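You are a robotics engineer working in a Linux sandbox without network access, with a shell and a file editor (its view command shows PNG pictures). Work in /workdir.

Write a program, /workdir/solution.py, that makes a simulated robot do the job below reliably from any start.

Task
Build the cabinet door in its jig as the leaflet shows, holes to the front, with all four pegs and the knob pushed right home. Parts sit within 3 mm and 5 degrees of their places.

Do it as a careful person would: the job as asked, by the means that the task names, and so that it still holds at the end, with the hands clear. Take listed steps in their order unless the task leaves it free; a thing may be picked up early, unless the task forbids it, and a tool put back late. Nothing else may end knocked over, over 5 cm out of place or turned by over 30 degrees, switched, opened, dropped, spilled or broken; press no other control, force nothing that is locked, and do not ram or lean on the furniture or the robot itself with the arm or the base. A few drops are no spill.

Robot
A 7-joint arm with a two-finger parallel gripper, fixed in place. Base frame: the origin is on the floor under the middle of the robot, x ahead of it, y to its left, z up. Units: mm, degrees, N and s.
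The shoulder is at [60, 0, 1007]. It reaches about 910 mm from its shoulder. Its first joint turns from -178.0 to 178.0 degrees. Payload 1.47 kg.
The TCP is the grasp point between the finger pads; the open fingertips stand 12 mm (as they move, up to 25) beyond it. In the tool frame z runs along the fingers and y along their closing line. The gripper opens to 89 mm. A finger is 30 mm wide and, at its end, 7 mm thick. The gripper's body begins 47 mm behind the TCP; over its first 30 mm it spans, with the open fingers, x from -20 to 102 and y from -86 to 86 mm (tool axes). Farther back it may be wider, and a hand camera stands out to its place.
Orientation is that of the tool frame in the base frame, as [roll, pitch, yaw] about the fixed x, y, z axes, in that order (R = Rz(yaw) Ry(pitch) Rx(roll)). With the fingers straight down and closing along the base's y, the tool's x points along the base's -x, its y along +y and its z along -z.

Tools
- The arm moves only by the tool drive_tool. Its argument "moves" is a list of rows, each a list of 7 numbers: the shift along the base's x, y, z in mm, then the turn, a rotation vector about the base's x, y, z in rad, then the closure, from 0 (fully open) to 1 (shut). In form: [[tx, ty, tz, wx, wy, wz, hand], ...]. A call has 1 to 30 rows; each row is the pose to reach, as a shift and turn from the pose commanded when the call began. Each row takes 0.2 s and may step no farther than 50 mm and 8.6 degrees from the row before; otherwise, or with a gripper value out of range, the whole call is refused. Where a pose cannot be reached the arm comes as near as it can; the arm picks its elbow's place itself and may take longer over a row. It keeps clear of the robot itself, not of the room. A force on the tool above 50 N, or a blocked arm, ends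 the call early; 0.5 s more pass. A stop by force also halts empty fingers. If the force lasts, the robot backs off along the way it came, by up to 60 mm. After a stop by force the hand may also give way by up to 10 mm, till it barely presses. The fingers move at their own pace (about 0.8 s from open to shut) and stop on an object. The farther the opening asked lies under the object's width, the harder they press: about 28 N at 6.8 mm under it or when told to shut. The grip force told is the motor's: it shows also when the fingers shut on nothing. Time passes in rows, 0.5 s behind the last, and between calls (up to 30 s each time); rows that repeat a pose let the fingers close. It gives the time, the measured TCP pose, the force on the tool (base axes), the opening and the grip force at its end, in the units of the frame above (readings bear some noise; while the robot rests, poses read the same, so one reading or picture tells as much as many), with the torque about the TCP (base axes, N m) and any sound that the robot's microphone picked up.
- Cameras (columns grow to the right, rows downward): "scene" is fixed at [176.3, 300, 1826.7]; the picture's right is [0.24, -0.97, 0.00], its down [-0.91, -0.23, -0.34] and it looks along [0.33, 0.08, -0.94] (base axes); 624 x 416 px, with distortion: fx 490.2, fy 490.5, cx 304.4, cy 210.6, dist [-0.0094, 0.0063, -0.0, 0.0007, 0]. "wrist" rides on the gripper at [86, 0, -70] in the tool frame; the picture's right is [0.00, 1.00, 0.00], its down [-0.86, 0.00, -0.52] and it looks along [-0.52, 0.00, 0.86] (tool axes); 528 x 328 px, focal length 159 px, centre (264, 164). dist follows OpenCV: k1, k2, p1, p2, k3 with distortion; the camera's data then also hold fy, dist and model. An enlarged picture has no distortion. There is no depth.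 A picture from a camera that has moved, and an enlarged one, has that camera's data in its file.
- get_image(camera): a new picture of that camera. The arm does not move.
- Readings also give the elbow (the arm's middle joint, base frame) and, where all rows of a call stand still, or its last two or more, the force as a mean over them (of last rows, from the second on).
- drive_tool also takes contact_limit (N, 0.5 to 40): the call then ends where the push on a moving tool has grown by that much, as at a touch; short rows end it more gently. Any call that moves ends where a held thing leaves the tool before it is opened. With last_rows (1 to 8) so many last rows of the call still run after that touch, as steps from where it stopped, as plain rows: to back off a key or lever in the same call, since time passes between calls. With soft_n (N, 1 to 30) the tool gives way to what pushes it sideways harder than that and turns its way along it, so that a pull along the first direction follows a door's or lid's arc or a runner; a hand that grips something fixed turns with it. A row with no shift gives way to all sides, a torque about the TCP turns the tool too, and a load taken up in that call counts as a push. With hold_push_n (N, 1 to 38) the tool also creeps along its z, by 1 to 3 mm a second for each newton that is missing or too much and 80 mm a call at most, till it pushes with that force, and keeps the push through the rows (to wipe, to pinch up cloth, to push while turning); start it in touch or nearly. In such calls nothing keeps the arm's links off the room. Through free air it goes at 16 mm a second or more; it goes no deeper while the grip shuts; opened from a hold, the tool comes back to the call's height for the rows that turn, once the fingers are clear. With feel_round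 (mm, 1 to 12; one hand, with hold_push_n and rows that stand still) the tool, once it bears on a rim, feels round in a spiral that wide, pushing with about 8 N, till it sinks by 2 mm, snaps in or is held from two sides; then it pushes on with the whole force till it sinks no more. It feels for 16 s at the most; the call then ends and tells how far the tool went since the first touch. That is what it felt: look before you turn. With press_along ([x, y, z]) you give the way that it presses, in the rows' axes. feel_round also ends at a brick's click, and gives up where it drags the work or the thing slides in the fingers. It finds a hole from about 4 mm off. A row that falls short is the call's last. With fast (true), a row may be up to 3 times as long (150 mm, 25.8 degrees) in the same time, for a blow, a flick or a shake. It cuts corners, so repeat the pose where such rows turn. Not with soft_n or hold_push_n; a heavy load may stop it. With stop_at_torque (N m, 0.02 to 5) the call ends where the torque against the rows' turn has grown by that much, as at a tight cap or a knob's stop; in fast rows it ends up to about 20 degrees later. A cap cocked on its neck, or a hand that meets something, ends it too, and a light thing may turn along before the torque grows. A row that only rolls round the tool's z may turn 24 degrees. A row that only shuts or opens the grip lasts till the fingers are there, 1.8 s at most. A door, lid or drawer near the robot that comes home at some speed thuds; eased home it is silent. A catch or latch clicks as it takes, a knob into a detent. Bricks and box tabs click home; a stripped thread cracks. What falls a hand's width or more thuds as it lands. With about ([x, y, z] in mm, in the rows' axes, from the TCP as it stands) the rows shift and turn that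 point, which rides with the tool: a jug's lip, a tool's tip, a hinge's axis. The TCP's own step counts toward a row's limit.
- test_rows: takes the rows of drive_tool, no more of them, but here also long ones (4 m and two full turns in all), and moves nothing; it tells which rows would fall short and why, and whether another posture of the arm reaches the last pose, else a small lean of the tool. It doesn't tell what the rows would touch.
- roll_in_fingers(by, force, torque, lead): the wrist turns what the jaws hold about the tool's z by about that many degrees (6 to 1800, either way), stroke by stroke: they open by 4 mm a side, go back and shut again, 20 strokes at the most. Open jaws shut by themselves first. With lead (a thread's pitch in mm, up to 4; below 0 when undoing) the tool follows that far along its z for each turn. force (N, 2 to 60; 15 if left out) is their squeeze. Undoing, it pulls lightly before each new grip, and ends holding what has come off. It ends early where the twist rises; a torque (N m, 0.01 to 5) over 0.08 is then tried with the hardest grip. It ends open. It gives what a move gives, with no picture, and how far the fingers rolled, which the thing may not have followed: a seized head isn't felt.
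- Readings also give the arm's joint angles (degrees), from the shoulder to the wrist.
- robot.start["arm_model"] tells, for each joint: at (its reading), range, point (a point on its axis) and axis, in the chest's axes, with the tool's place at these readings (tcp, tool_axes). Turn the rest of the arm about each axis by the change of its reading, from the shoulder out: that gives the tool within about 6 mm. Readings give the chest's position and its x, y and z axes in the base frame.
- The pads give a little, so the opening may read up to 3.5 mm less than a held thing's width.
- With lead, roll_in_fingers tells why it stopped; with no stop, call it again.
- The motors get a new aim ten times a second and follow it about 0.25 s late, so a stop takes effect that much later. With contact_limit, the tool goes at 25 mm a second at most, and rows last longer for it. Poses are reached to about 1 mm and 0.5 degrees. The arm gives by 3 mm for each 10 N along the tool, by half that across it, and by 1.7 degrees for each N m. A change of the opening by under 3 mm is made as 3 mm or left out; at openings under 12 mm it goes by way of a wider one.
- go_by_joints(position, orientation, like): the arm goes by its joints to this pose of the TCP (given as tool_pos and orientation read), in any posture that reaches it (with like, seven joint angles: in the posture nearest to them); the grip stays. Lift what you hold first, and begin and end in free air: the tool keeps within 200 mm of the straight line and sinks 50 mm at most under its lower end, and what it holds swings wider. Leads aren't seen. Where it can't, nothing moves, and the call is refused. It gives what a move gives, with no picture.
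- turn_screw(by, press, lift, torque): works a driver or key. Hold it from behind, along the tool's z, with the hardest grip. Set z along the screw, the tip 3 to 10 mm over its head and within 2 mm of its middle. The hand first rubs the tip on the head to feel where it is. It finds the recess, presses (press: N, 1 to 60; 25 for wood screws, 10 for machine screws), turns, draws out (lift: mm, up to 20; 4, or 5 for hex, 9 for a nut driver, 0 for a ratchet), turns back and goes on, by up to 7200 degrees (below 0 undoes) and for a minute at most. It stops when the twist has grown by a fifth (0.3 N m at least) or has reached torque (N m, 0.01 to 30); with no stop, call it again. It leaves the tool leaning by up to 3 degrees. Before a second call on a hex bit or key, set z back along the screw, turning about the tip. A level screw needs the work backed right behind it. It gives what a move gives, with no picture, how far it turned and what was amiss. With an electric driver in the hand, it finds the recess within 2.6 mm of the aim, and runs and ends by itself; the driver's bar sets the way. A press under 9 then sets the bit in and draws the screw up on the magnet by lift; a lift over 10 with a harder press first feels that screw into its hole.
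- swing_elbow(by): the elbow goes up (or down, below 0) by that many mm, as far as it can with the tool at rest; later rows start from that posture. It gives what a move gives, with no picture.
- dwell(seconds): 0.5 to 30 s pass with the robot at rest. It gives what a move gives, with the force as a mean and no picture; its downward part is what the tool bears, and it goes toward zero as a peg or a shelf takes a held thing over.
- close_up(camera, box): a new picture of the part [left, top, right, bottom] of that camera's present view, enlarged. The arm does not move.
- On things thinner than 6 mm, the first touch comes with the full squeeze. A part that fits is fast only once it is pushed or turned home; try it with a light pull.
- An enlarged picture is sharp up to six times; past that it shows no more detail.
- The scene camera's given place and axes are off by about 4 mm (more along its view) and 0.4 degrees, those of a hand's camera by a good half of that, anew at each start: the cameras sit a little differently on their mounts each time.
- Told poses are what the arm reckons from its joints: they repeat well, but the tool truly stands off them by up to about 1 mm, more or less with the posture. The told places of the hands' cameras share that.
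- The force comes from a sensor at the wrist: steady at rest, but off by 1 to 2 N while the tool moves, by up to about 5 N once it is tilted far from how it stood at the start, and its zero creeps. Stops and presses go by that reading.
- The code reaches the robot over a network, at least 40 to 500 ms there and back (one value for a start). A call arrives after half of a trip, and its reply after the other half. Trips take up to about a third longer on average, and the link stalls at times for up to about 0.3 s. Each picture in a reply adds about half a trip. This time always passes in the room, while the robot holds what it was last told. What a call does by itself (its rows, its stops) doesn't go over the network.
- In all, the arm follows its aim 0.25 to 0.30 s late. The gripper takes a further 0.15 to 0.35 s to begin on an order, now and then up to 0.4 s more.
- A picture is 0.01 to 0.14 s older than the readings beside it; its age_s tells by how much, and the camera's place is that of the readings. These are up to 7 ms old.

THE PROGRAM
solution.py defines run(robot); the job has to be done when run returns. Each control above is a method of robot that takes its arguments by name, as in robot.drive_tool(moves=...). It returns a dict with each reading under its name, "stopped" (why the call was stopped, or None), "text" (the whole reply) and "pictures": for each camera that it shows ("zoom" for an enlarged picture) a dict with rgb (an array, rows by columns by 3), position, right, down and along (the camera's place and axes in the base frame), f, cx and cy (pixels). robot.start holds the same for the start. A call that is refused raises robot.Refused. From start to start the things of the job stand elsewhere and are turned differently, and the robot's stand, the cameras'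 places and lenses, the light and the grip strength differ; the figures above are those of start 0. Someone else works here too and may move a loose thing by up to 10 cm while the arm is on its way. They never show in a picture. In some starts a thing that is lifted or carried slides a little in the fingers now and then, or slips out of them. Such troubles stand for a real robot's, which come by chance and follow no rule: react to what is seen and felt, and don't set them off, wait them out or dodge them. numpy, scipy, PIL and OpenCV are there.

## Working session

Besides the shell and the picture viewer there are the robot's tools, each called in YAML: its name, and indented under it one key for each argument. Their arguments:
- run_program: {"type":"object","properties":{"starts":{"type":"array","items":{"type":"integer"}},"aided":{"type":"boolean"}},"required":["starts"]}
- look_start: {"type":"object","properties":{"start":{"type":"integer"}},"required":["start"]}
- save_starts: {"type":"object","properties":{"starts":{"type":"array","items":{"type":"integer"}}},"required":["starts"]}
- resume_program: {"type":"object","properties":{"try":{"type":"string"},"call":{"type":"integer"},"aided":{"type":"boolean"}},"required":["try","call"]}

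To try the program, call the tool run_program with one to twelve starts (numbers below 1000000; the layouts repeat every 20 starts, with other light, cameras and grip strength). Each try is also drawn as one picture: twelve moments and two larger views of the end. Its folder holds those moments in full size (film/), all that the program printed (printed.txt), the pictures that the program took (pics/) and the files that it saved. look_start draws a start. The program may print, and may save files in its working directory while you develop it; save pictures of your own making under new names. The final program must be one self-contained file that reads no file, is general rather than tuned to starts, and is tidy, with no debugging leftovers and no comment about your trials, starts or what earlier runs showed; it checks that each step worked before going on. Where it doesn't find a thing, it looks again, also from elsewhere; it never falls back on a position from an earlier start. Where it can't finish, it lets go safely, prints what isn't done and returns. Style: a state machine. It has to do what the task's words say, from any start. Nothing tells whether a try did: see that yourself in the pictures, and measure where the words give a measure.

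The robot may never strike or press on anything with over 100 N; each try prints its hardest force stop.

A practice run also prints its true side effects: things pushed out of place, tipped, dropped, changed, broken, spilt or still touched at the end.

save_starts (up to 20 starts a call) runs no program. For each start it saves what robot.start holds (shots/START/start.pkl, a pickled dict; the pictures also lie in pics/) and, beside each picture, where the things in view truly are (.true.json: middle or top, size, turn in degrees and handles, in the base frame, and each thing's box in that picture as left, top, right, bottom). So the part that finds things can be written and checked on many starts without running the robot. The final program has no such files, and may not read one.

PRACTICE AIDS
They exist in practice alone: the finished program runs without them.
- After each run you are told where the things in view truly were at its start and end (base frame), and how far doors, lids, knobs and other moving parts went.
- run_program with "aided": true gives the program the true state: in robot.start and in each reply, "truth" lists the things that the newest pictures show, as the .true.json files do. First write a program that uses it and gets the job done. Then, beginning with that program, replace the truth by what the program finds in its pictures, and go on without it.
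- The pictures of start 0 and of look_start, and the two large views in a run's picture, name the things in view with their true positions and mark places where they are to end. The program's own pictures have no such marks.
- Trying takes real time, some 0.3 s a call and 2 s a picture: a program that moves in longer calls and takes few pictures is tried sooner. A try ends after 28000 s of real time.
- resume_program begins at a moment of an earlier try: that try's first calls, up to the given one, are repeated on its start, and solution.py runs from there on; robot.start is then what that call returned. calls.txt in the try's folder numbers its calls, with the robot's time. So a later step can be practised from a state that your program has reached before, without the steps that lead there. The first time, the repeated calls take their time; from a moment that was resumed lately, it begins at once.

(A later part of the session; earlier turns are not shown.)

```bash
cd /workdir && cat src/50_arm.py src/40_kin.py
```

```text
# ---------------------------------------------------------------------------
# Moving and looking
# ---------------------------------------------------------------------------

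class Trouble(Exception):
    """A step did not work."""


class Slip(Trouble):
    """What the fingers held has left them."""


class Limbs:
    """The arm in a posture, as a string of balls."""

    RADIUS = 62.0

    def __init__(self, kinematics, joints):
        self.tool, points, axes = kinematics.forward(joints)
        forearm = points[4] - np.array([[300, 0], [170, 0], [70, 55], [0, 55]]) @ axes[4:6]
        knees = [points[1], points[3], *forearm, apply(self.tool, [0, 0, -270])]
        self.allowed = kinematics.allows(joints, points)
        self.centres = np.vstack([np.linspace(a, b, 4, endpoint=False) for a, b in zip(knees[1:], knees)])

    def clearance(self, things, enough):
        return min(thing.shape.distance(apply(inv(thing.pose), self.centres), enough + self.RADIUS)
                   for thing in things) - self.RADIUS


class Arm:
    """The robot's moves. `aim` is the pose commanded, `pose` the pose measured."""

    ROOM = 14.0         # the clearance kept on long ways
    STIFFNESS = 2.0     # N a mm, about
    CLUTTER = patch(shift(z=BENCH_TOP + 45), span(4000), span(4000))       # what may lie about unknown
    # Postures on the way: how much of the first joint's and of the others' turns is done, and how far it is raised.
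    DETOURS = [None, (0.5, 0.5, 12), (0, 1, 0), (1, 0, 0), (0, 0.5, 20), (1, 0.5, 20)]

    def __init__(self, robot):
        self.robot, self.kinematics = robot, Kinematics(robot.start)
        self.held = None        # the thing in the fingers
        self.in_hand = None     # its pose in tool axes
        self.snapped = False    # a snap has been heard
        self._note(robot.start)
        self.aim, self.closure = self.pose, 0.0
        self.readings = 1       # on how many readings the aim rests

    @property
    def grip(self):
        return Grip(inv(self.in_hand), self.gap)

    def call(self, control, **arguments):
        try:
            return getattr(self.robot, control)(**arguments)
        except self.robot.Refused as refusal:
            raise Trouble(f'{control} was refused: {refusal}') from None

    def _note(self, reply):
        self.pose = shift(*reply['tool_pos'])
        self.pose[:3, :3] = Rotation.from_euler('xyz', reply['orientation'], degrees=True).as_matrix()
        self.joints, self.force = np.array(reply['joint angles']), np.array(reply['ft_force'])
        self.gap = reply['finger_gap']
        if self.held:
            self.held.pose = self.pose @ self.in_hand

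    def _arrive(self, reply, goal):
        """Take in a move's reply; tell whether the move ran to its end."""
        self._note(reply)
        self.snapped |= 'snap' in reply['text']
        touched = 'as much as was asked' in (reply['stopped'] or '')
        if self.held and (self.gap < 2 or 'left the tool' in reply['text']):
            self.aim, self.readings, self.held = self.pose, 0, None
            raise Slip('the part has left the fingers')
        if touched:
            way = six_of(inv(self.aim) @ goal)
            share = six_of(inv(self.aim) @ self.pose)[:3] @ way[:3] / max(way[:3] @ way[:3], 1.0)
            self.aim, self.readings = self.aim @ nudge(share * way), 0
        elif reply['stopped'] or 'out of reach' in reply['text']:
            self.aim, self.readings = self.pose, 0
            raise Trouble(reply['stopped'] or 'a pose is out of reach')
        else:
            self.aim = goal
        return not touched

    def rest(self):
        """Take the aim, which shifts when the hand gives way to a touch, from how the tool stands in free air."""
        self.readings = min(self.readings + 1, 6)
        self.aim = self.aim @ nudge(six_of(inv(self.aim) @ self.pose) / self.readings)

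    def follow(self, poses, limit=None):
        """Go through poses, one a row; False if a touch of `limit` N ended the move."""
        options = {'contact_limit': float(limit)} if limit else {}
        for some in np.array_split(poses, 1 + len(poses) // 25):
            rows = [[*(pose - self.aim)[:3, 3].tolist(), *np.radians(six_of(pose @ inv(self.aim))[3:]).tolist(),
                     self.closure] for pose in some]
            if not self._arrive(self.call('drive_tool', moves=rows, **options), some[-1]):
                return False
        return True

    def drive(self, goal, pace=25.0, limit=None):
        """Go straight to a pose at `pace` mm a row."""
        distance, angle = apart(self.aim, goal)
        shares = np.linspace(0, 1, 2 + int(max(distance / pace, angle / 6)))[1:]
        return self.follow([self.aim @ nudge(share * six_of(inv(self.aim) @ goal)) for share in shares], limit)

    def shove(self, way, force, far, idle):
        """Push on by up to `far` mm till a force is felt, keeping to the line while the arm bends; then ease off.

        `idle` is the force read in free air. Tells whether the force was reached."""
        start, attitude, pushed = self.pose[:3, 3], turned_like(self.aim), False
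        for _ in range(int(far / 2 + force)):
            gone, felt = self.pose[:3, 3] - start, self.force - idle
            pushed = -felt @ way >= force
            if pushed or gone @ way > far:
                break
            aside = np.cross(way, np.cross(0.8 * (felt / self.STIFFNESS - gone), way)).clip(-1.5, 1.5)
            ahead = np.clip((force + felt @ way) / self.STIFFNESS, 1.5, 3)
            self.drive(shift(*(aside + ahead * way)) @ self.aim)
        self.drive(shift(*self.pose[:3, 3]) @ attitude, 5)
        return pushed

    def swing(self, first, last, straight):
        """Go from one stop (pose, joints) to the next, so that the joints come to stand as it says."""
        misses = [six_of(inv(self.kinematics.forward(joints)[0]) @ pose) for pose, joints in (first, last)]
        way = np.hstack([list(self.kinematics.way(first[1], last[1], 40, straight)), np.linspace(*misses, 40)])

        def poses(way):
            return [self.kinematics.forward(point[:7])[0] @ nudge(point[7:]) for point in way]

        rows = np.cumsum([0] + [max(np.divide(apart(a, b), [40, 7])) for a, b in itertools.pairwise(poses(way))])
        even = np.linspace(0, rows[-1], 2 + int(rows[-1]))[1:]
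        self.follow(poses(np.transpose([np.interp(even, rows, column) for column in way.T])))

    def set_gap(self, gap):
        closure = float(np.clip(1 - gap / FULL_GAP, 0, 1))
        if closure != self.closure:
            self.closure = closure
            self.drive(self.aim)

    def clearance(self, pose, things, enough):
        """The clearance of the hand and of what it holds at a pose, up to `enough`."""
        enough = hand_at(pose, self.gap).clearance(things, enough)
        return Thing(self.held.shape, pose @ self.in_hand).clearance(things, enough) if self.held else enough

    def _roomy(self, pose, things):
        """Whether the hand is well clear at a pose, and what it holds would be clear after sliding down."""
        return (self.clearance(pose, [self.CLUTTER, *things], self.ROOM) >= self.ROOM
                and not (self.held and self.clearance(shift(z=-25) @ pose, things, 0) < 0))

    def _exits(self, pose, joints, things):
        """The roomy stops (pose, joints) at a pose, straight above it, and above it toward the robot."""
        stops, least = [(pose, joints)], self.clearance(pose, things, 0.5) - 0.5
        for way in (Z, Z - 0.6 * unit(pose[:3, 3] * [1, 1, 0])):
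            raised = joints
            for rise in (25, 50, 85, 125, 170, 220, 280):
                above = shift(*(rise * way)) @ pose
                raised = self.kinematics.solve(above, raised, relax=False)
                if raised is None or self.clearance(above, things, 0) < least:
                    break
                stops.append((above, raised))
            else:
                break
        return [stop for stop in stops if self._roomy(stop[0], things)]

    def _swings_freely(self, first, last, straight, things):
        count = 3 + int(np.abs((last - first) * [3, 3, 2, 2, 1.5, 1.5, 1]).max() / 6)
        path = (Limbs(self.kinematics, joints) for joints in self.kinematics.way(first, last, count, straight))
        return all((limbs.allowed or not straight) and self._roomy(limbs.tool, things)
                   and limbs.clearance(things, self.ROOM) > self.ROOM - 0.1 for limbs in path)

    def _route(self, goal, things):
        """A free way to a pose: its stops (over the present pose, perhaps a detour, over the goal), and if it is straight.

        What is held goes straight if it can, so as to stay over the bench."""
        ups = self._exits(self.aim, self.joints, things)
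        postures = sorted(self.kinematics.postures(goal),
                          key=lambda entry: entry[0] + 0.015 * np.abs(entry[1] - self.joints).max())
        for _, posture in postures:
            downs = self._exits(goal, posture, things)
            pairs = sorted(itertools.product(ups, downs), key=lambda pair: pair[0][0][2, 3] + pair[1][0][2, 3])
            manners = [(None, True)] * bool(self.held) + [(detour, False) for detour in self.DETOURS]
            for (detour, straight), (up, down) in itertools.product(manners, pairs):
                stops = [up, down]
                if detour:
                    slewed, bent, raised = detour
                    between = up[1] + np.r_[slewed, [bent] * 6] * (down[1] - up[1]) - raised * np.eye(7)[1]
                    stops.insert(1, (self.kinematics.forward(between)[0], between))
                if all(self._swings_freely(a[1], b[1], straight, things) for a, b in zip(stops, stops[1:])):
                    return stops, straight
        raise Trouble('there is no free way' if postures else 'a pose is out of reach')

    def travel(self, goal, things):
        """Go to a pose through free air: up, across and down, as low as things allow."""
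        self.rest()
        stops, straight = self._route(goal, things)
        if apart(self.aim, stops[0][0])[0] > 1:
            self.drive(stops[0][0])
        for first, last in zip(stops, stops[1:]):
            self.swing(first, last, straight)
        planned, present = (self.kinematics.forward(joints)[1][3] for joints in (stops[-1][1], self.joints))
        if np.linalg.norm(planned - present) > 50 and present[2] < planned[2]:
            self._arrive(self.call('swing_elbow', by=float(planned[2] - present[2] + 10)), self.aim)
        self.rest()
        if apart(self.aim, goal)[0] > 2:
            self.drive(goal, 15)
            self.rest()


class Eyes:
    def __init__(self, robot, arm):
        self.arm = arm
        self.mounts = {'wrist': Mount(sees_arm=False), 'scene': Mount(sees_arm=True)}
        self.whole = {name: View(robot.start['pictures'][name], mount) for name, mount in self.mounts.items()}
        self.on_hand = inv(arm.pose) @ self.whole['wrist'].told

    def look(self, camera, points, border=8.0):
        """An enlarged picture of these points and `border` mm round them."""
        arm, whole = self.arm, self.whole[camera]
        if camera == 'wrist':
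            whole.told = arm.pose @ self.on_hand
        pixels, depth = whole.project(np.asarray(points, float))
        room = border * whole.focal[0] / np.maximum(depth[:, None], 50)
        low = (pixels - room).min(axis=0).clip(0, whole.size)
        high = (pixels + room).max(axis=0).clip(0, whole.size)
        half = whole.size / 2 * np.clip(((high - low) / whole.size).max(), 1 / 6, 0.99)
        middle = np.clip((low + high) / 2, half, whole.size - half)
        frame_box = np.r_[middle - half, middle + half].round().astype(int).tolist()
        picture = arm.call('close_up', camera=camera, box=frame_box)['pictures']['zoom']
        return View(picture, self.mounts[camera], hand_at(arm.pose, arm.gap))


# ---------------------------------------------------------------------------
# The arm's kinematics
# ---------------------------------------------------------------------------

class Kinematics:
    EASE = np.array([0.1, 0.1, 0.4, 0.1, 0.45, 0.1, 0.05])    # dislike of each joint's departure
    EASY = np.array([0.0, 20.0, 0.0, 100.0, 0.0, 50.0, 0.0])
    MARGINS = np.array([22, 22, 22, 12, 22, 22, 9])           # how far each joint should stay from its ends
    AMENDS = np.array([1, 1, 0, 1, 0, 0.7, 0])                # how readily each joint departs from an even turn
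    # The middle joints' readings from which postures are sought; the last two turn the wrist over, for a level hand.
    SEEDS = [(20, 0, 100, 0, 50), (0, 0, 140, 130, 55), (0, 0, 140, -130, 55)]
    MAST = np.array([-90.0, 165.0])                           # the pole on the robot's stand
    STRAIGHT = 33.0                                           # the elbow's reading near full stretch
    NEAREST = 170.0                                           # how near the wrist may come to the first axis

    def __init__(self, start):
        model = start['arm_model']
        chest = frame(*start['chest axes'], start['chest position'])
        self.at = np.array(model['at'])
        self.low, self.high = np.array(model['range']).T
        self.low[3] = self.STRAIGHT
        self.points = apply(chest, model['point'])
        self.axes = unit(np.array(model['axis'])) @ chest[:3, :3].T
        self.tool = chest @ frame(*model['tool_axes'], model['tcp'])
        self.wrist = apply(inv(self.tool), self.points[4])
        self.stretch = np.linalg.norm(self.forward(self.low)[1][4] - self.points[1])

    def forward(self, joints):
        """The tool's pose, and a point and the axis of each joint."""
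        pose, points, axes = np.eye(4), [], []
        for point, axis, angle in zip(self.points, self.axes, joints - self.at):
            points.append(apply(pose, point))
            axes.append(pose[:3, :3] @ axis)
            step = turn(axis, angle)
            step[:3, 3] = point - step[:3, :3] @ point
            pose = pose @ step
        return pose @ self.tool, np.array(points), np.array(axes)

    def strain(self, joints, relax=True):
        """Residuals that grow in awkward postures and near the joints' ends, and their slopes."""
        margins = self.MARGINS if relax else 5
        over = joints - np.clip(joints, self.low + margins, self.high - margins)
        residuals = np.r_[relax * self.EASE * (joints - self.EASY), 3 * over]
        return residuals, np.vstack([np.diag(relax * self.EASE), np.diag(3.0 * (over != 0))])

    def solve(self, goal, joints, relax=True):
        """A posture for a pose: the easiest found from these joints, or else the nearest; or None."""
        joints = np.array(joints, float)
        for _ in range(40):
            pose, points, axes = self.forward(joints)
            miss = np.r_[goal[:3, 3] - pose[:3, 3], 5 * six_of(goal @ inv(pose))[3:]]
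            slopes = np.vstack([np.radians(np.cross(axes, pose[:3, 3] - points)).T, 5 * axes.T])
            residuals, eases = self.strain(joints, relax)
            normal = 30 * slopes.T @ slopes + eases.T @ eases + 0.5 * np.eye(7)
            step = np.linalg.solve(normal, 30 * slopes.T @ miss - eases.T @ residuals)
            size = np.abs(step).max()
            joints += step * min(1.0, 25 / max(size, 1e-9))
            if size < 0.2:
                break
        by_mast = relax and np.linalg.norm(points[3, :2] - self.MAST) < 135
        return joints if np.linalg.norm(miss) < 3 and self.allows(joints, points) and not by_mast else None

    def allows(self, joints, points):
        room = np.minimum(joints - self.low, self.high - joints).min()
        return room > 3 and np.linalg.norm((points[4] - points[0])[:2]) > self.NEAREST

    def way(self, first, last, count, straight):
        """The postures from one to another by even turns; if `straight`, amended to keep the TCP on its line."""
        line = np.linspace(*(self.forward(joints)[0][:3, 3] for joints in (first, last)), count)
        for joints, place in zip(np.linspace(first, last, count), line):
            for _ in range(4 * straight):
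                pose, points, axes = self.forward(joints)
                slopes = np.radians(np.cross(axes, pose[:3, 3] - points)).T * self.AMENDS
                pull = np.linalg.solve(slopes @ slopes.T + 12 * np.eye(3), place - pose[:3, 3])
                joints = joints + self.AMENDS * (pull @ slopes)
            yield joints

    def slack(self, goal):
        """How much farther than a pose the arm would reach at full stretch."""
        x, y, z = apply(inv(goal), self.points[1])
        return self.stretch - np.hypot(np.hypot(x, y) - np.hypot(*self.wrist[:2]), z - self.wrist[2])

    def postures(self, goal):
        """(cost, joints) of the postures that reach a pose, the easiest first."""
        if self.slack(goal) < 0:
            return []
        bearing = heading(apply(goal, [0, 0, -200]) - self.points[0])
        found, level = [], goal[2, 2] > -0.4
        for seed, roll in itertools.product(self.SEEDS if level else self.SEEDS[:1], (-120, 120)):
            joints = self.solve(goal, [bearing, *seed, roll])
            if joints is None or level and max(abs(joints[2]), abs(joints[0] - bearing)) > 55:
                continue
            if all(np.abs(joints - other).max() > 10 for _, other in found):
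                found.append((np.linalg.norm(self.strain(joints)[0]), joints))
        return sorted(found, key=lambda entry: entry[0])
```

```bash
cd /workdir && cat src/37_leaflet.py src/60_bench.py src/35_hand.py
```

```text
# ---------------------------------------------------------------------------
# The parts' kinds, and the leaflet's steps
# ---------------------------------------------------------------------------

@dataclass(eq=False)
class Grip:
    pose: np.ndarray        # the tool's pose on the part
    width: float
    cost: float = 0.0


@dataclass(eq=False)
class Kind:
    shape: Shape
    symmetries: list        # turns that leave it as it is
    rests: list             # turns in which it lies still
    grips: list             # grips in which it can be fitted
    handles: list           # grips in which it can only be moved
    perches: list           # groups of turns in which to set it down for a new grip, the best first
    head: Grip              # where the shut fingers press it home
    mouth: float            # how far from its seat it has to enter an opening
    plug: bool = False      # it is a tight fit and goes in from the front, not from above


@dataclass(eq=False)
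class Step:
    name: str
    kind: Kind
    seat: np.ndarray        # the part's pose on the jig
    part: Thing = None      # the part that sits there
    done: bool = False      # it was seen to be right home


def grip_at(point, attitude, width, depth, aside=0.0, cost=0.0):
    """The grip that has a point `depth` behind the fingertips and `aside` from their middle."""
    return Grip(shift(*point) @ attitude @ shift(-aside, 0, depth - fingertip(width)), width, cost)


def fan(axes, width, points, tilts=range(0, 360, 18), cost=0.0):
    """Grips that close along the x of `axes`, from several directions, with more or less of the pads."""
    pads = [(12, 0), (7, 0), (2.5, 0)] + [(depth, aside * side) for side in SIDES for depth, aside in
                                         ((1.5, 3), (7, 7), (4, 7), (7, 12), (3, 12), (1.5, 14))]
    attitudes = [axes @ downward(yaw, tilt) for yaw in (0, 180) for tilt in tilts]
    return [grip_at(point, attitude, width, depth, aside, cost + 10 * rank + 60 / min(depth, 16 - abs(aside)))
            for rank, point in enumerate(points) for attitude in attitudes for depth, aside in pads]


def turns(axis, count):
    return [turn(axis, 360 * k / count) for k in range(count)]


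def yawed(attitudes, count=2):
    return [yaw @ attitude for attitude in attitudes for yaw in turns(Z, count)]


UPRIGHT = np.eye(4)
HALF_TURNS = [UPRIGHT, turn(Z, 180), turn(X, 180), turn(Y, 180)]
ALONG_X, ALONG_Y, ALONG_Z = UPRIGHT, turn(Z, 90), turn(Y, 90)
SLANTS = np.array([18, 36, 54])     # tilts that lower the camera
KNOB_LEAN = 17.6        # how far the stem of a lying knob points down


def top_grips(top, places, depths):
    return [grip_at([x, 0, top], downward(yaw), 19, depth, cost=abs(x) / 3 + 200 / depth - 200 / depths[0])
            for depth in depths for yaw in (-90, 90) for x in places]


def stiles(shape, mouth):
    along = [[x, 0, 0] for x in (0, 35, -35, 65, -65)]
    wide = fan(ALONG_Z, 45, along, cost=20)
    handles = fan(ALONG_Y, 19, along) + fan(ALONG_Y, 19, [[0, 0, z] for z in (12, -12, 20.5, -20.5)]) + wide
    perches = [yawed([UPRIGHT]), yawed([turn(X, 90), turn(X, -90)])]
    return Kind(shape, [UPRIGHT], turns(X, 4), top_grips(22.5, (0, 18, -18), (38, 22, 11)) + wide, handles, perches,
                grip_at([0, 0, 22.5], downward(), 0, 0), mouth)


def rails(shape, symmetries):
    grips = top_grips(55, [0], (32, 22, 11))
    for tilts, cost in ((SLANTS, 10), (-SLANTS, 22)):
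        grips += fan(ALONG_Y, 19, [[0, 0, 40]], tilts, cost) + fan(ALONG_X, 45, [[0, 0, 35], [0, 0, 10]], tilts, cost)
    points = [[0, 0, 0], [0, 0, 35]]
    rests = [turn(X, 90), turn(Y, 90), turn(Y, -90)]
    perches = [yawed([turn(Z, 90) @ rests[0], *rests[1:]])]
    return Kind(shape, symmetries, rests, grips, fan(ALONG_X, 45, points) + fan(ALONG_Y, 19, points), perches,
                grip_at([0, 0, 83], downward(), 0, 0), 28)


def panels():
    grips = [grip_at([x, 0, z], downward(yaw, tilt), 6, 12, cost=(x ** 2 + (z - 28) ** 2) / 40 + abs(tilt) / 5)
             for x in (0, 11, -11, 28, -28) for z in (18, 28, 38, 50) for tilt in range(-40, 41, 8) for yaw in (-90, 90)]
    handles = grips + fan(ALONG_Y, 6, [[0, 0, 48], [34, 0, 48], [34, 0, 25]], cost=20)
    return Kind(PANEL, HALF_TURNS, [turn(X, 90)], grips, handles, [],
                grip_at([0, 0, 62.5], downward(), 0, 0), 146)


def pegs():
    symmetries = [end @ roll for end in turns(Z, 2) for roll in turns(Y, 4)]
    grips = [grip_at([0, -1, z], downward(0, 25), 8, 0, -15, 3 * (z + 2)) for z in np.arange(-2, 3.6, 0.5)]
    handles = fan(ALONG_X, 8, [[0, 0, 0], [0, 9, 0]]) + fan(ALONG_Y, 34, [[0, 0, 0]], (-18, 0, 18), 30)
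    return Kind(PEG, symmetries, [UPRIGHT], grips, handles, [],
                grip_at([0, -17, -1], downward(0, 30), 0, 0, -15), 15, plug=True)


def knobs():
    grips = [grip_at([0, -12, 0], downward(0, tilt), 28, 8, aside, tilt / 3 - 2 * aside)
             for aside in (-2, -9, -12) for tilt in (KNOB_LEAN, 30, 45)]
    return Kind(KNOB, turns(Y, 24), [turn(X, -KNOB_LEAN), turn(X, 90)], grips, fan(ALONG_X, 28, [[0, -12, 0]]),
                [yawed([turn(X, -KNOB_LEAN), turn(X, 9)], 4)], grip_at([0, -20.5, 0], downward(0, 30), 0, 0, -15),
                12, plug=True)


def leaflet():
    """The steps, in their order."""
    end_rail, panel, peg = rails(END_RAIL, turns(X, 2)), panels(), pegs()
    return [Step('hinge stile', stiles(HINGE_STILE, 40), shift(0, 0, 62.5)),
            Step('left rail', end_rail, shift(-RAIL_X, 0, 140)),
            Step('middle rail', rails(MIDDLE_RAIL, HALF_TURNS), shift(0, 0, 140)),
            Step('right rail', end_rail, shift(RAIL_X, 0, 140) @ turn(Z, 180)),
            Step('left panel', panel, shift(-PANEL_X, 0, 139.5)),
            Step('right panel', panel, shift(PANEL_X, 0, 139.5)),
            Step('knob stile', stiles(KNOB_STILE, 28), shift(0, 0, 217.5)),
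            Step('lower left peg', peg, shift(-RAIL_X, -11.5, 70)),
            Step('lower right peg', peg, shift(RAIL_X, -11.5, 70)),
            Step('upper left peg', peg, shift(-RAIL_X, -11.5, 210)),
            Step('upper right peg', peg, shift(RAIL_X, -11.5, 210)),
            Step('knob', knobs(), shift(70, -18, 222))]


# ---------------------------------------------------------------------------
# What is known about the bench
# ---------------------------------------------------------------------------

SEEN = 0.3      # the rating from which on a thing counts as seen


def first(entry):
    return entry[0]


def find_level(views, shape, area, things):
    """The fixture of a shape that stands on an area, or None."""
    swarm = Swarm(views, shape, [area, *things])
    poses = swarm.climb(swarm.scatter([UPRIGHT], area), free=False)
    rating, thing = max((swarm.examine(pose @ yaw, level=True) for pose in poses[:4] for yaw in turns(Z, 2)), key=first)
    return thing if rating > SEEN else None


def hollowness(views, thing, others):
    """Above zero if the views show dark where a thing should have holes and grooves; below if they don't."""
    total = 0.0
    for view, (middle, outward, across) in itertools.product(views, HOLLOWS[thing.shape]):
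        points = apply(thing.pose, middle + np.outer([-6.8, 6.8, -1.5, 0, 1.5], across))
        pixels, depth = view.project(points)
        facing = unit(view.pose[:3, 3] - points[3]) @ thing.pose[:3, :3] @ outward
        if facing > max(0.2, 0.35 * depth[3] / view.focal[0]) and view.shows(points, others).all():
            light = view.read(view.image, pixels).mean(axis=1)
            total += np.clip((light[:2].min() - light[2:].min()) / 5 - 1, -1, 1)
    return total


class Bench:
    def __init__(self, jig, steps):
        self.jig, self.steps = jig, steps
        self.kinds = {step.kind.shape: step.kind for step in steps}
        self.top = patch(jig.pose, [-480, 680], [-215, 165])
        self.bounds = Thing(Shape([box(span(3000), [-230, 900], [-300, 0]),
                                   box(span(3000), [165, 900], [0, 270])]), jig.pose)
        self.fixtures = {JIG: jig}
        self.loose = []
        self.phantoms = []      # parts that were not there at a closer look

    @property
    def door(self):
        return [step.part for step in self.steps if step.part]

    def things(self, but=None):
        return [thing for thing in [*self.fixtures.values(), *self.door, *self.loose] if thing is not but]

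    def obstacles(self, but=None):
        return [self.bounds] + self.things(but)

    def stock(self, kind):
        return [part for part in self.loose if part.shape is kind.shape]

    def missing(self, kind):
        return sum(step.kind is kind and not step.part for step in self.steps) - len(self.stock(kind))

    def slots(self, shape):
        """The fixture that holds parts of a shape, and their seats on it."""
        if shape in (END_RAIL, MIDDLE_RAIL):
            return self.fixtures[RAIL_RACK], [shift(0, y, 89) for y in ((-80, 80) if shape is END_RAIL else [0])]
        if shape is PANEL:
            return self.fixtures[PANEL_RACK], [shift(0, y, 68.5) for y in (-35, 35)]
        if shape is PEG:
            return self.fixtures[TRAY], [shift(x, 0, 26) for x in range(-95, 40, 10)]
        return self.fixtures[TRAY], [shift(82.5, 0, 32.5) @ turn(X, -90)] if shape is KNOB else []

    def settled(self, part):
        """The pose in which a part lies level on what is right under it, or None."""
        kind, attitude, others = self.kinds[part.shape], turned_like(part.pose), self.obstacles(but=part)
        ups = [(attitude @ symmetry @ inv(rest))[:3, 2] for rest in kind.rests for symmetry in kind.symmetries]
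        up = max(ups, key=lambda up: up[2])
        lean = np.degrees(np.arccos(min(up[2], 1)))
        pose = shift(*part.place[:2]) @ resting(part.shape, turn(unit(np.cross(up, Z)), lean) @ attitude)
        levels = np.unique(np.round(4 * np.concatenate([fixture.corners[:, 2] for fixture in self.fixtures.values()])))
        for level in levels[np.abs(levels / 4 + pose[2, 3] - part.place[2]) < 6] / 4:
            if lean < 35 and abs(Thing(part.shape, shift(z=level - 3) @ pose).clearance(others, 0) + 3) < 0.4:
                return shift(z=level) @ pose
        return None

    # -- Bringing it up to date --

    def let_settle(self, part):
        pose = self.settled(part)
        part.pose = part.pose if pose is None else pose

    def find_fixtures(self, views):
        """Find the racks and the tray, and bring the views in line with them; tell whether all are found."""
        new = [shape for shape in (RAIL_RACK, PANEL_RACK, TRAY) if shape not in self.fixtures]
        for shape in new:
            if fixture := find_level(views, shape, self.top, self.obstacles()):
                if shape is PANEL_RACK:     # it is square, and its slots run along the jig
                    fixture.pose = min((fixture.pose @ yaw for yaw in turns(Z, 4)),
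                                       key=lambda pose: apart(pose, self.jig.pose)[1])
                self.fixtures[shape] = fixture
        doubts = {view.mount: doubt(0.7, 0.2) for view in views}
        doubts.update({self.fixtures[shape]: doubt([2, 2, 0.3], [0, 0, 1]) for shape in new if shape in self.fixtures})
        measure(views, list(self.fixtures.values()), self.things(), doubts, 3)
        return len(self.fixtures) == 4

    def sightings(self, swarm, poses):
        """(rating, part) for what the views show near these poses, lying level or not."""
        found = []
        for pose in poses:
            rating, part = swarm.examine(pose, level=False)
            found.append((0.85 * rating, part))
            rack, seats = self.slots(swarm.shape)
            levels = [rack.pose @ seat @ symmetry for seat in seats for symmetry in HALF_TURNS]
            levels = [level for level in levels if np.all(np.less(apart(level, part.pose), [5, 3]))]
            level = levels[0] if levels else self.settled(part)
            if level is not None:
                found.append(swarm.examine(shift(*(part.pose - level)[:2, 3]) @ level, level=True))
        return found

    def add(self, swarm, poses, least):
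        """Add the missing parts that the views show near these poses."""
        found = []
        for rating, part in self.sightings(swarm, poses):
            disproved = sum(phantom.shape is part.shape and apart(phantom.pose, part.pose)[0] < 8
                            for phantom in self.phantoms)
            found.append((rating * 0.8 ** disproved, part))
        for rating, part in sorted(found, key=first, reverse=True):
            counted = any(other.shape.distance(apply(inv(other.pose), [part.place]), 1) < 1 for other in self.loose)
            apart_enough = not counted and part.clearance(self.loose, 0) > -3
            if rating > least and self.missing(self.kinds[part.shape]) and apart_enough:
                self.loose.append(part)

    def right_way(self, views, part, shape, known):
        """(score, pose) for the half turn in which a shape's holes and grooves best suit the views of a part."""
        poses = [part.pose @ flip for flip in HALF_TURNS]
        scores = [hollowness(views, Thing(shape, pose), self.things(but=part))
                  + 0.2 * np.diag(inv(self.jig.pose) @ pose)[1:3].sum() for pose in poses]
        scores[0] += part in known and shape is part.shape
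        return max(zip(scores, poses), key=first)

    def take_stock(self, views):
        """Find all loose parts anew: where they were, in their slots, or anywhere on the bench."""
        for part in self.loose[:]:
            rating, seen = Swarm(views, part.shape, self.obstacles(but=part)).examine(part.pose, level=True)
            if rating < 1.3 * SEEN or np.abs(seen.corners - part.corners).max() > 3 or part in self.phantoms:
                self.loose.remove(part)
        known, kinds = self.loose[:], sorted(self.kinds.values(), key=lambda kind: -kind.shape.radius)
        for anywhere, least in ((False, 0.8 * SEEN), (True, 1.4 * SEEN), (True, SEEN)):
            for kind in kinds:
                rack, seats = self.slots(kind.shape)
                if self.missing(kind) and (anywhere or seats and kind.shape is not PEG):
                    swarm = Swarm(views, kind.shape, self.obstacles())
                    self.add(swarm, swarm.climb(swarm.scatter(kind.rests, self.top, 40), free=True) if anywhere
                             else [rack.pose @ seat for seat in seats], least)
        pair = [part for part in self.loose if part.shape in STILES]
        shapes = max(itertools.permutations([part.shape for part in pair]), key=lambda shapes: sum(
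            self.right_way(views, part, shape, known)[0] for part, shape in zip(pair, shapes)))
        for part, shape in zip(pair, shapes):
            part.shape = shape
        for part in self.loose:
            if part.shape in HOLLOWS:
                part.pose = self.right_way(views, part, part.shape, known)[1]

    def confirm(self, views, part):
        """Measure a loose part anew; tell whether it is there."""
        swarm = Swarm(views, part.shape, self.obstacles(but=part))
        self.loose.remove(part)
        found = self.sightings(swarm, [part.pose])
        if max(found, key=first)[0] < 0.55:
            strays = CHANCE.normal(size=(2, 3000, 3)) * CHANCE.random((3000, 1))
            guesses = part.pose @ nudges(12 * strays[0], 12 * strays[1] / part.shape.levers)
            found += [(0.9 * rating, seen) for rating, seen in self.sightings(swarm, swarm.climb(guesses, True)[:4])]
        self.loose.append(part)
        rating, seen = max(found, key=first)
        if rating > 0.8 * SEEN:
            part.pose = seen.pose
        else:
            self.phantoms.append(part)
        return part not in self.phantoms


# ---------------------------------------------------------------------------
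# The hand, in tool axes
# ---------------------------------------------------------------------------

FULL_GAP = 88.8


def fingertip(gap):
    """How far the fingertips stand beyond the TCP: they swing on 55 mm links."""
    return np.sqrt(55 ** 2 - (gap / 2 - 8.9) ** 2) - 30.04


@functools.lru_cache(maxsize=None)
def hand_shape(gap):
    tip, pad = fingertip(gap), gap / 2
    solids = [Solid(np.vstack([box_corners(span(42), span(106), [-45]),
                               box_corners(span(70), span(110), [-125])])),
              Solid(np.vstack([ring(44, z, 8)[:, [0, 2, 1]] for z in (-125, -300)])),
              Solid(np.vstack([box_corners([70, 111], span(38), [-60, -100]),
                               box_corners([36], span(20), [-125])])),
              box([-57, -30], span(36), [-116, -78])]
    for side in SIDES:
        solids += [box(span(31), [side * pad, side * (pad + 7)], [tip - 46, tip]),
                   box(span(18), [side * (pad + 7), side * (pad + 13)], [tip - 46, tip - 8]),
                   Solid(np.vstack([box_corners(span(30), [side * (pad + 4), side * (pad + 18)], [tip - 40]),
                                    box_corners(span(30), [side * 14, side * (0.6 * pad + 58)], [-62, -95])]))]
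    return Shape(solids)


def hand_at(pose, gap):
    return Thing(hand_shape(round(gap)), pose)


def downward(yaw=0.0, tilt=0.0):
    """The hand pointing down with its camera toward -y, then tilted to point toward +y, then yawed."""
    return turn(Z, yaw) @ turn(X, tilt) @ frame(-Y, -X, -Z, [0, 0, 0])
```

```bash
cd /workdir && cat tools/st.sh; tools/st.sh 025_start46 025_start52 | cut -c1-260
```

```text
#!/bin/sh
# st.sh run... : compact story of a run: troubles, releases, perches, drags, finds
for r in "$@"; do echo "--- $r"; awk '/^== (grasp)/{if ($0 !~ /HOME/ || $0 ~ /w45/) print; next} /^== (drag|let_go|give_up|press|feel_seated)/{print; next} /own release|TROUBLE|CRASH|MISSING|ERR/{print; t=1; next} t && /^  found/{print} t==1 && /TRUE/{print; t=2}' /workdir/runs/$r/log.txt | sed 's/  */ /g; s/\[ /[/g; s/ \]/]/g; s/mounts.*)]//; s/; the commanded.*//' | cut -c1-${W:-150}; done
--- 025_start46
 found PANEL 0.44 [260. 25. 69. -0. -0. -0.] ERR [-1.4 1.9 1.4]
 found KNOB_STILE 0.66 [-10. -161. 23. -0. 0. -13.] err [-0.9 0.4 0.7]
 found HINGE_STILE 0.58 [4. -75. 23. 0. 0. 2.] err [-0.8 0.9 0.9]
 found PEG 0.56 [246. -142. 26. 0. 1. 1.] err [-0.6 2.1 -0.2]
 found PEG 0.54 [207. -136. 26. 125. -8. 122.] err [-0.6 1.6 -0.2]
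 found PEG 0.53 [292. -137. 26. 4. 0. -179.] err [-0.4 1.4 -0.]
 found PEG 0.49 [320. -140. 26. 2. -0. -179.] err [-0.6 1.9 -0.3]
 found KNOB 0.34 [395. -170. 11. -10. -14. 107.] err [-1. 2.2 0.1]
 TRUE hinge stile [5.1 -76.4 23.] y2 t90
** own release of hinge stile at [-15. -108. 95.] -1
 TRUE hinge stile [-13.3 -90.5 9.] y-9 t0
 kept PANEL 0.44 [260. 25. 69. -0. -0. -0.] ERR [-1.4 1.9 1.4]
 found END_RAIL 0.27 [-245. -140. 89. -0. 0. -1.] err [-0.1 0. -0.2]
 found MIDDLE_RAIL 0.34 [-245. -60. 90. -0. 0. -0.] err [-1.3 0.1 0.7]
 found HINGE_STILE 0.44 [-15. -90. 11. -90. 7. -7.] err [-1.6 0.9 1.5]
 found KNOB 0.34 [396. -170. 10. -12. -16. 108.] err [-0.4 2. -0.9]
 found PEG 0.37 [320. -140. 26. 1. 0. 180.] err [-0.6 2.2 -0.1]
 found PEG 0.37 [207. -136. 26. -12. -179. -2.] err [-0.6 1.9 -0.5]
 M004 confirm True 69/ 59 HINGE_STILE at [-15.7 -89.3 14.1] d [-0.7 0.2 3.6] [0.7 0.6 -0.] ERR [-2.3 1.1 5.1]
== grasp hinge stile cpu 98 grip w45 c29 gap 61 [0.3 -0.04 -0.95] perch
 TRUE hinge stile [-13.3 -90.5 10.] y-9 t0
 M007 confirm True 0/ 34 61/ 57 0/ 57 0/ 57/ 60 HINGE_STILE at [-21. 24.2 102.7] d [-22.8 -5.8 0.2] [-0. 0.1 -0.] ERR [-22.2 1.5 0.7]
 TRUE hinge stile [1.9 23.3 102.] y-0 t90
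 M024 sight 0.70 PANEL at [-64.5 -50.5 295.4] d [-1.1 -0.3 2.3] [0.1 -0.4 0.2] ERR [-2.5 -0.6 2.4] host [-0.5 0.1 0.5 0.1 0. -0.1] proud 155.5
 TRUE door panel [-61.1 0.2 290.] y-0 t90
 M025 sight 0.53 PANEL at [-63.6 0.2 292.7] d [0. 0.1 0.1] [-0. -0.1 -0.1] ERR [-2.5 -0.1 2.7] host [0. 0.2 0.3 0.1 -0. -0.1] proud 153.0
 TRUE door panel [-61.1 0.2 289.] y-0 t90
 M026 sight 0.44 PANEL at [-94.6 0.3 149.9] d [-30.3 0.1 7.6] [0.1 25.3 0.1] ERR [-32.8 0.8 9.9] host [-0.1 -0. -0. 0. -0. 0.] proud 10.4
 TRUE door panel [-61.8 -0.5 300.] y-0 t90
 M027 sight 0.55 PANEL at [-67.5 0.2 299.3] d [27.3 0.3 -11.2] [0.1 -22.3 -0.2] ERR [-5.7 0.7 -0.7] host [-0.5 0.5 0.1 0. -0. -0.1] proud 159.7
 TRUE door panel [-59.7 0.2 294.] y-0 t90
 M028 sight 0.45 PANEL at [-64.7 -0. 293.1] d [0.2 -0.5 0.2] [-0.5 0.1 -0.] ERR [-5. -0.2 -0.9] host [0.1 1. 0.2 0.1 0. -0.] proud 153.4
 TRUE door panel [-58.3 -1.2 293.] y-0 t90
 M029 sight 0.55 PANEL at [-80.3 -0.4 248.1] d [-11.9 -0. 2.5] [-0. -27.9 -0.3] ERR [-23.5 -0.6 -7.9] host [-0. 0.1 0.2 0. 0. 0.] proud 108.5
 TRUE door panel [-55.4 -1.2 313.] y-0 t90
 M030 sight 0.38 PANEL at [-82.8 -1.5 303.2] d [-4.7 -0.1 -1.7] [-0.1 -2.3 0.1] ERR [-27.3 -0.3 -9.8] host [0.4 0.7 0.2 0.2 -0. -0.] proud 163.5
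!! TROUBLE the left panel has slid too far in the fingers
 TRUE door panel [-52.7 -15.4 339.] y-0 t90
 M031 sight 0.58 PANEL at [286.2 -44.9 122.1] d [26.8 -0.2 -2.4] [-0.2 -1.5 -0.1] ERR [-1.9 -0.1 3.1] host [0.3 -0.8 0.9 0. -0. -0.] proud 52.5
 TRUE door panel [262.6 -46.2 102.] y-0 t90
 M032 sight 0.63 PANEL at [260.2 -45.8 105.1] d [0.1 -0.1 0.2] [-0. -0.1 -0.] ERR [-2.4 0.4 3.1] host [0.1 -0.8 0.7 0.1 -0. -0.] proud 35.8
 TRUE door panel [261.2 -46.2 73.] y-0 t90
 M033 confirm True 25/ 25 40/ 58/ 24/ 0/ PANEL at [260.6 -42.9 70.4] d [0.7 3.1 1.] [-4.2 1.1 0.] ERR [-2. 0.4 2.4]
 TRUE door panel [261.4 23.1 69.] y-0 t90
 M038 confirm True 61/ 38/ 0/ 0/ 0/ PANEL at [260.5 -42.6 69.9] d [-0.1 0.3 -0.5] [0.4 -0.1 -0.2] ERR [-2.1 0.7 1.9]
 TRUE door panel [264. -43.4 104.] y-0 t86
 M039 sight 0.61 PANEL at [64.6 -50.8 293.1] d [1.1 -0.1 0.6] [0.1 -0.9 -0.1] ERR [-2.1 -0.4 2.1] host [1. -0.2 -0.1 0. 0. 0.] proud 153.7
 TRUE door panel [67.6 -0.2 291.] y-0 t90
 M040 sight 0.49 PANEL at [61.2 0.2 293.2] d [-3.7 0.5 0.9] [0.6 3. 0.1] ERR [-6.3 0.4 2.2] host [1.1 -0.6 0.4 0. 0. -0.1] proud 153.3
 TRUE door panel [70.4 -0.2 291.] y-0 t89
 M041 sight 0.46 PANEL at [64.8 -0.4 293.] d [0.1 -0.3 -0.2] [-0.8 -0. 0.1] ERR [-5.7 -0.1 2.] host [0.8 -0.1 0.4 0.1 0. 0.] proud 153.1
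 TRUE door panel [70.4 -1.7 291.] y-0 t90
 M042 sight 0.40 PANEL at [57.9 -0.9 245.3] d [-0.4 -0.9 5.9] [-0.5 -2.2 0.2] ERR [-12.5 -0.6 -3.7] host [1. 1. 0.1 0.2 0. 0.1] proud 105.7
 TRUE door panel [73.2 -1.7 313.] y-0 t90
 M043 sight 0.46 PANEL at [69.4 -1.8 311.4] d [8.8 -0.1 2.3] [-0.1 -3.5 -0.2] ERR [-3.8 -0.1 -1.6] host [0.1 0. 0.2 0.1 0. -0.] proud 171.6
 TRUE door panel [68.3 0.5 293.] y-0 t91
 M044 sight 0.46 PANEL at [64.5 -1.2 292.1] d [0.1 -1.1 0.1] [-0.8 0. 0.2] ERR [-3.1 -1. -1.9] host [0.3 -0.2 0.3 0. 0. -0.] proud 152.3
 TRUE door panel [67.6 1.2 295.] y-1 t92
 M045 sight 0.43 PANEL at [64.7 0.3 293.4] d [-0. 0.8 -0.] [0.4 0. -0.4] ERR [-2.9 -0.9 -1.6] host [0.2 -0.4 0.3 0. 0. -0.] proud 153.6
 TRUE door panel [67.6 -1.6 294.] y-1 t91
 M046 sight 0.39 PANEL at [53.2 -0.9 263.1] d [-8.7 -0.2 1.3] [0.2 2.6 0.2] ERR [-12.3 -1.4 0.1] host [0.2 -0.1 0.4 0.1 -0. 0.] proud 123.2
 TRUE door panel [65.5 -0.9 304.] y-1 t91
 M047 sight 0.56 PANEL at [63.7 -1.7 306.1] d [10.4 -0. 2.3] [-0. -35.4 -0.8] ERR [-1.8 -0.8 2.1] host [-0.1 -0.4 0.5 0.1 -0. -0.] proud 166.1
!! TROUBLE the right panel has slid too far in the fingers
== let_go right panel cpu 159 
 TRUE door panel [31.9 -94.9 150.] y-1 t91
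 found PANEL 0.51 [75. -133. 30. 15. 147. 93.] err [-1.1 0.9 0.1]
 found KNOB 0.30 [395. -170. 11. 47. -54. 103.] err [-1.1 2.2 -0.2]
== drag right panel cpu 194 
!! TROUBLE there is no way to grip the right panel
== let_go right panel cpu 208 
 found PANEL 0.40 [86. -123. 28. 17. 144. 95.] err [-0.4 0.6 0.6]
 found KNOB 0.32 [396. -171. 10. 2. -27. 110.] err [-0.3 1.9 -1.2]
 found PEG 0.38 [320. -140. 25. 0. -89. 1.] ERR [-0.9 2.3 -0.7]
 found PEG 0.36 [207. -136. 25. 1. -2. 172.] err [-0.6 1.9 -0.5]
== drag right panel cpu 257 
 TRUE knob stile [-8.6 -163.3 23.] y-13 t90
!! TROUBLE there is no way to grip the right panel
== let_go right panel cpu 271 
 kept PEG 0.38 [320. -140. 25. 0. -89. 1.] ERR [-0.9 2.3 -0.7]
 found PANEL 0.37 [85. -123. 28. 16. 143. 94.] err [-0.9 0.9 0.7]
 found KNOB 0.30 [396. -170. 10. 3. -25. 109.] err [-0.6 2.1 -0.7]
== drag right panel cpu 312 
!! TROUBLE there is no way to grip the right panel
== let_go right panel cpu 326 
 found PANEL 0.40 [86. -124. 27. 16. 144. 94.] err [-0.7 0.5 0.5]
 found KNOB 0.32 [396. -170. 10. 89. -83. 87.] err [-0.4 2.1 -1.2]
 found PEG 0.38 [292. -137. 26. 2. 1. 1.] err [-0.4 1.8 -0.1]
 found PEG 0.38 [320. -140. 26. -0. 2. 1.] ERR [-1.2 2.3 -0.4]
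 found PEG 0.36 [246. -141. 25. 1. -0. -179.] ERR [-0.6 2.5 -0.6]
 found PEG 0.34 [206. -136. 26. 1. 1. -8.] err [-0.6 1.8 -0.1]
== drag right panel cpu 374 
 TRUE door panel [96.2 -112.8 5.] y-13 t178
!! TROUBLE there is no way to grip the right panel
== let_go right panel cpu 389 
 kept PEG 0.38 [320. -140. 26. -0. 2. 1.] ERR [-1.2 2.3 -0.4]
 kept PEG 0.36 [246. -141. 25. 1. -0. -179.] ERR [-0.6 2.5 -0.6]
 found PANEL 0.55 [96. -113. 3. 90. -10. -11.] err [0.1 1. -0.3]
 found KNOB 0.36 [396. -171. 11. 2. -27. 109.] err [-0.8 1.9 -0.2]
!! TROUBLE there is no way to grip the right panel
== let_go right panel cpu 418 
 M057 stock 5  MISSING ['PEG', 'KNOB']
 found PEG 0.37 [246. -142. 25. -1. 1. 2.] err [-0.8 2. -0.8]
 found PEG 0.34 [207. -136. 25. 3. -1. -8.] err [-0.5 1.8 -0.6]
 found PEG 0.34 [320. -139. 26. -0. -0. -0.] ERR [-1. 2.4 0.1]
!! TROUBLE there is no way to grip the right panel
== let_go right panel cpu 449 
 kept PEG 0.34 [320. -139. 26. -0. -0. -0.] ERR [-1. 2.4 0.1]
 found PEG 0.49 [292. -137. 26. 1. 1. 1.] err [-0.6 1.7 -0.3]
 found KNOB 0.38 [396. -170. 11. 2. -26. 109.] err [-0.8 2.1 -0.3]
!! TROUBLE there is no way to grip the right panel
== give_up right panel cpu 473 
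== let_go right panel cpu 473 
--- 025_start52
** own release of hinge stile at [7. -95. 95.] -1
 TRUE hinge stile [0.3 -103. 9.] y4 t0
!! TROUBLE a pose is out of reach
!! TROUBLE a pose is out of reach
!! TROUBLE a pose is out of reach
!! TROUBLE a pose is out of reach
!! TROUBLE a pose is out of reach
!! TROUBLE a pose is out of reach
!! TROUBLE a pose is out of reach
!! TROUBLE a pose is out of reach
!! TROUBLE a pose is out of reach
!! TROUBLE a pose is out of reach
!! TROUBLE a pose is out of reach
!! TROUBLE a pose is out of reach
!! TROUBLE a pose is out of reach
!! TROUBLE a pose is out of reach
!! TROUBLE a pose is out of reach
!! TROUBLE a pose is out of reach
!! TROUBLE a pose is out of reach
== give_up hinge stile cpu 44 
== let_go hinge stile cpu 44 
```

```bash
cd /workdir && cat tools/lg.sh; grep -n "M00[0-3]\|M01[0-9]\|M02[0-9]" runs/025_start46/log.txt | sed 's/  */ /g' | cut -c1-330 | head -50; ls runs/025_start46 | head -30
```

```text
#!/bin/sh
# lg.sh run from to [width] [T] : log lines between calls (T: with truth)
(if [ -n "$5" ]; then cat /workdir/runs/$1/log.txt; else grep -v TRUE /workdir/runs/$1/log.txt; fi) | awk -v a=$2 -v b=$3 '/^   #/{n=substr($1,2)+0} n>=a && n<=b' | sed "s/'contact_limit': /L/; s/ r0 / /; s/drive //; s/  */ /g; s/\[ /[/g; s/ \]/]/g; s/stopped in row/row/; s/; the commanded pose is now.*//" | cut -c1-${4:-200}
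51: M001 stock 12 mounts [array([-0.4, -2.3, -1.6, -0.2, -0.1, 0.1]), array([-3.5, -0.7, 9.8, 0.2, 0.1, -0.1])] 
67: M002 confirm True 64/ 59 HINGE_STILE at [ 4. -75.6 23.3] d [-0.3 -0.1 0.5] [-0.3 -0. 0. ] err [-1.1 0.8 1.3]
97: M003 stock 12 mounts [array([-0.4, -2.3, -1.6, -0.2, -0.1, 0.1]), array([-2.7, 1.6, 9.8, 0.3, 0. , -0.1])] 
168: M010 sight 0.73 HINGE_STILE at [ 0.8 0.2 63.8] d [0.2 0.3 1.4] [ 0. -0. -0.] err [-1. 0.9 1.8] host [ 0.4 -0. 0.3 -0.1 0. 0. ] proud 1.0
172: M011 confirm True 64/ 64 END_RAIL at [-246.1 -139.8 88.9] d [-1.3 0. 0.1] [0.5 0.4 1.3] err [-1.4 0.1 -0.1]
185: M012 sight 0.59 END_RAIL at [-125.8 -49.6 176.1] d [1.8 0.1 1.6] [-0.4 -0.2 0.1] err [-0.2 0.1 1.1] host [-0.2 0.6 0. 0.1 0. -0. ] proud 36.1
189: M013 sight 0.62 END_RAIL at [-127.8 0.8 175.3] d [-0.1 0. 0.1] [-0. 0.1 0. ] err [-0.2 0.4 1.3] host [-0. 0.1 0. -0.2 0. -0. ] proud 35.3
198: M014 sight 0.59 END_RAIL at [-127.1 0.5 140.3] d [ 0.4 -0.1 0.3] [ 0.3 0.2 -0. ] err [-0.2 0.7 0.3] host [-0. 0.2 0. -0.1 0. -0. ] proud 0.3
202: M015 confirm True 60/ 60 MIDDLE_RAIL at [-246. -59.8 88.9] d [-0.9 0. -0.8] [0.3 0.5 0.6] err [-2.2 0.1 -0.1]
217: M016 sight 0.60 MIDDLE_RAIL at [ 1. -50.3 175.2] d [1.4 0.8 0. ] [ 0.6 -1. 0.1] err [-0.7 1.4 0.2] host [ 0.1 0.1 -0.2 -0. 0. -0.2] proud 35.3
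221: M017 sight 0.63 MIDDLE_RAIL at [ 0.1 -0. 174.8] d [-0.1 -0.6 0.5] [-0.3 0.2 -0. ] err [-0.3 0.7 0.8] host [ 0. 0.5 0. 0.3 0. -0. ] proud 34.8
230: M018 sight 0.64 MIDDLE_RAIL at [ -0. -0.1 140.9] d [-0. 0.2 0.8] [-0.1 0.5 0.3] err [-0.4 0.6 0.9] host [-0.6 -0.4 0.1 -0.3 -0. -0.1] proud 0.8
236: M019 confirm True 66/ 67 END_RAIL at [-245.5 20.1 89.1] d [ 0.1 -0. 0. ] [ 0.2 0.3 -0.6] err [-1.3 0.1 0.1]
251: M020 sight 0.77 END_RAIL at [128.5 -50.6 175.1] d [ 0.7 -0.2 0.2] [ 0.3 -0.3 0.1] err [-0.5 0.1 0.1] host [ 0.2 -0.2 0.4 0.1 -0. -0. ] proud 34.8
255: M021 sight 0.77 END_RAIL at [127.5 -1.1 175.6] d [-0.5 0. 0.4] [ 0.1 -0. 0.2] err [-0.9 0.8 0.6] host [-0.1 -0.4 -0.2 0. 0. -0.1] proud 35.8
266: M022 sight 0.76 END_RAIL at [127.4 -0.8 141.5] d [ 0. -0.1 1.7] [ 0.2 -0.2 0.3] err [-1. 1.1 1.5] host [-0.4 -0.8 0.1 -0.1 -0. -0.1] proud 1.4
272: M023 confirm True 64/ 64 PANEL at [260. -45.8 69.1] d [ 0.1 -0.7 0.3] [0.4 0.2 0.1] err [-0.4 1.1 1.1]
286: M024 sight 0.70 PANEL at [-64.5 -50.5 295.4] d [-1.1 -0.3 2.3] [ 0.1 -0.4 0.2] ERR [-2.5 -0.6 2.4] host [-0.5 0.1 0.5 0.1 0. -0.1] proud 155.5
290: M025 sight 0.53 PANEL at [-63.6 0.2 292.7] d [0. 0.1 0.1] [-0. -0.1 -0.1] ERR [-2.5 -0.1 2.7] host [ 0. 0.2 0.3 0.1 -0. -0.1] proud 153.0
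306: M026 sight 0.44 PANEL at [-94.6 0.3 149.9] d [-30.3 0.1 7.6] [ 0.1 25.3 0.1] ERR [-32.8 0.8 9.9] host [-0.1 -0. -0. 0. -0. 0. ] proud 10.4
310: M027 sight 0.55 PANEL at [-67.5 0.2 299.3] d [ 27.3 0.3 -11.2] [ 0.1 -22.3 -0.2] ERR [-5.7 0.7 -0.7] host [-0.5 0.5 0.1 0. -0. -0.1] proud 159.7
313: M028 sight 0.45 PANEL at [-64.7 -0. 293.1] d [ 0.2 -0.5 0.2] [-0.5 0.1 -0. ] ERR [-5. -0.2 -0.9] host [ 0.1 1. 0.2 0.1 0. -0. ] proud 153.4
372: M029 sight 0.55 PANEL at [-80.3 -0.4 248.1] d [-11.9 -0. 2.5] [ -0. -27.9 -0.3] ERR [-23.5 -0.6 -7.9] host [-0. 0.1 0.2 0. 0. 0. ] proud 108.5
calls.txt
film
film.png
log.txt
m001.jpg
m002.jpg
m003.jpg
m004.jpg
m005.jpg
m006.jpg
m007.jpg
m008.jpg
m009.jpg
m010.jpg
m011.jpg
m012.jpg
m013.jpg
m014.jpg
m015.jpg
m016.jpg
m017.jpg
m018.jpg
m019.jpg
m020.jpg
m021.jpg
m022.jpg
m023.jpg
m024.jpg
m025.jpg
m026.jpg
```

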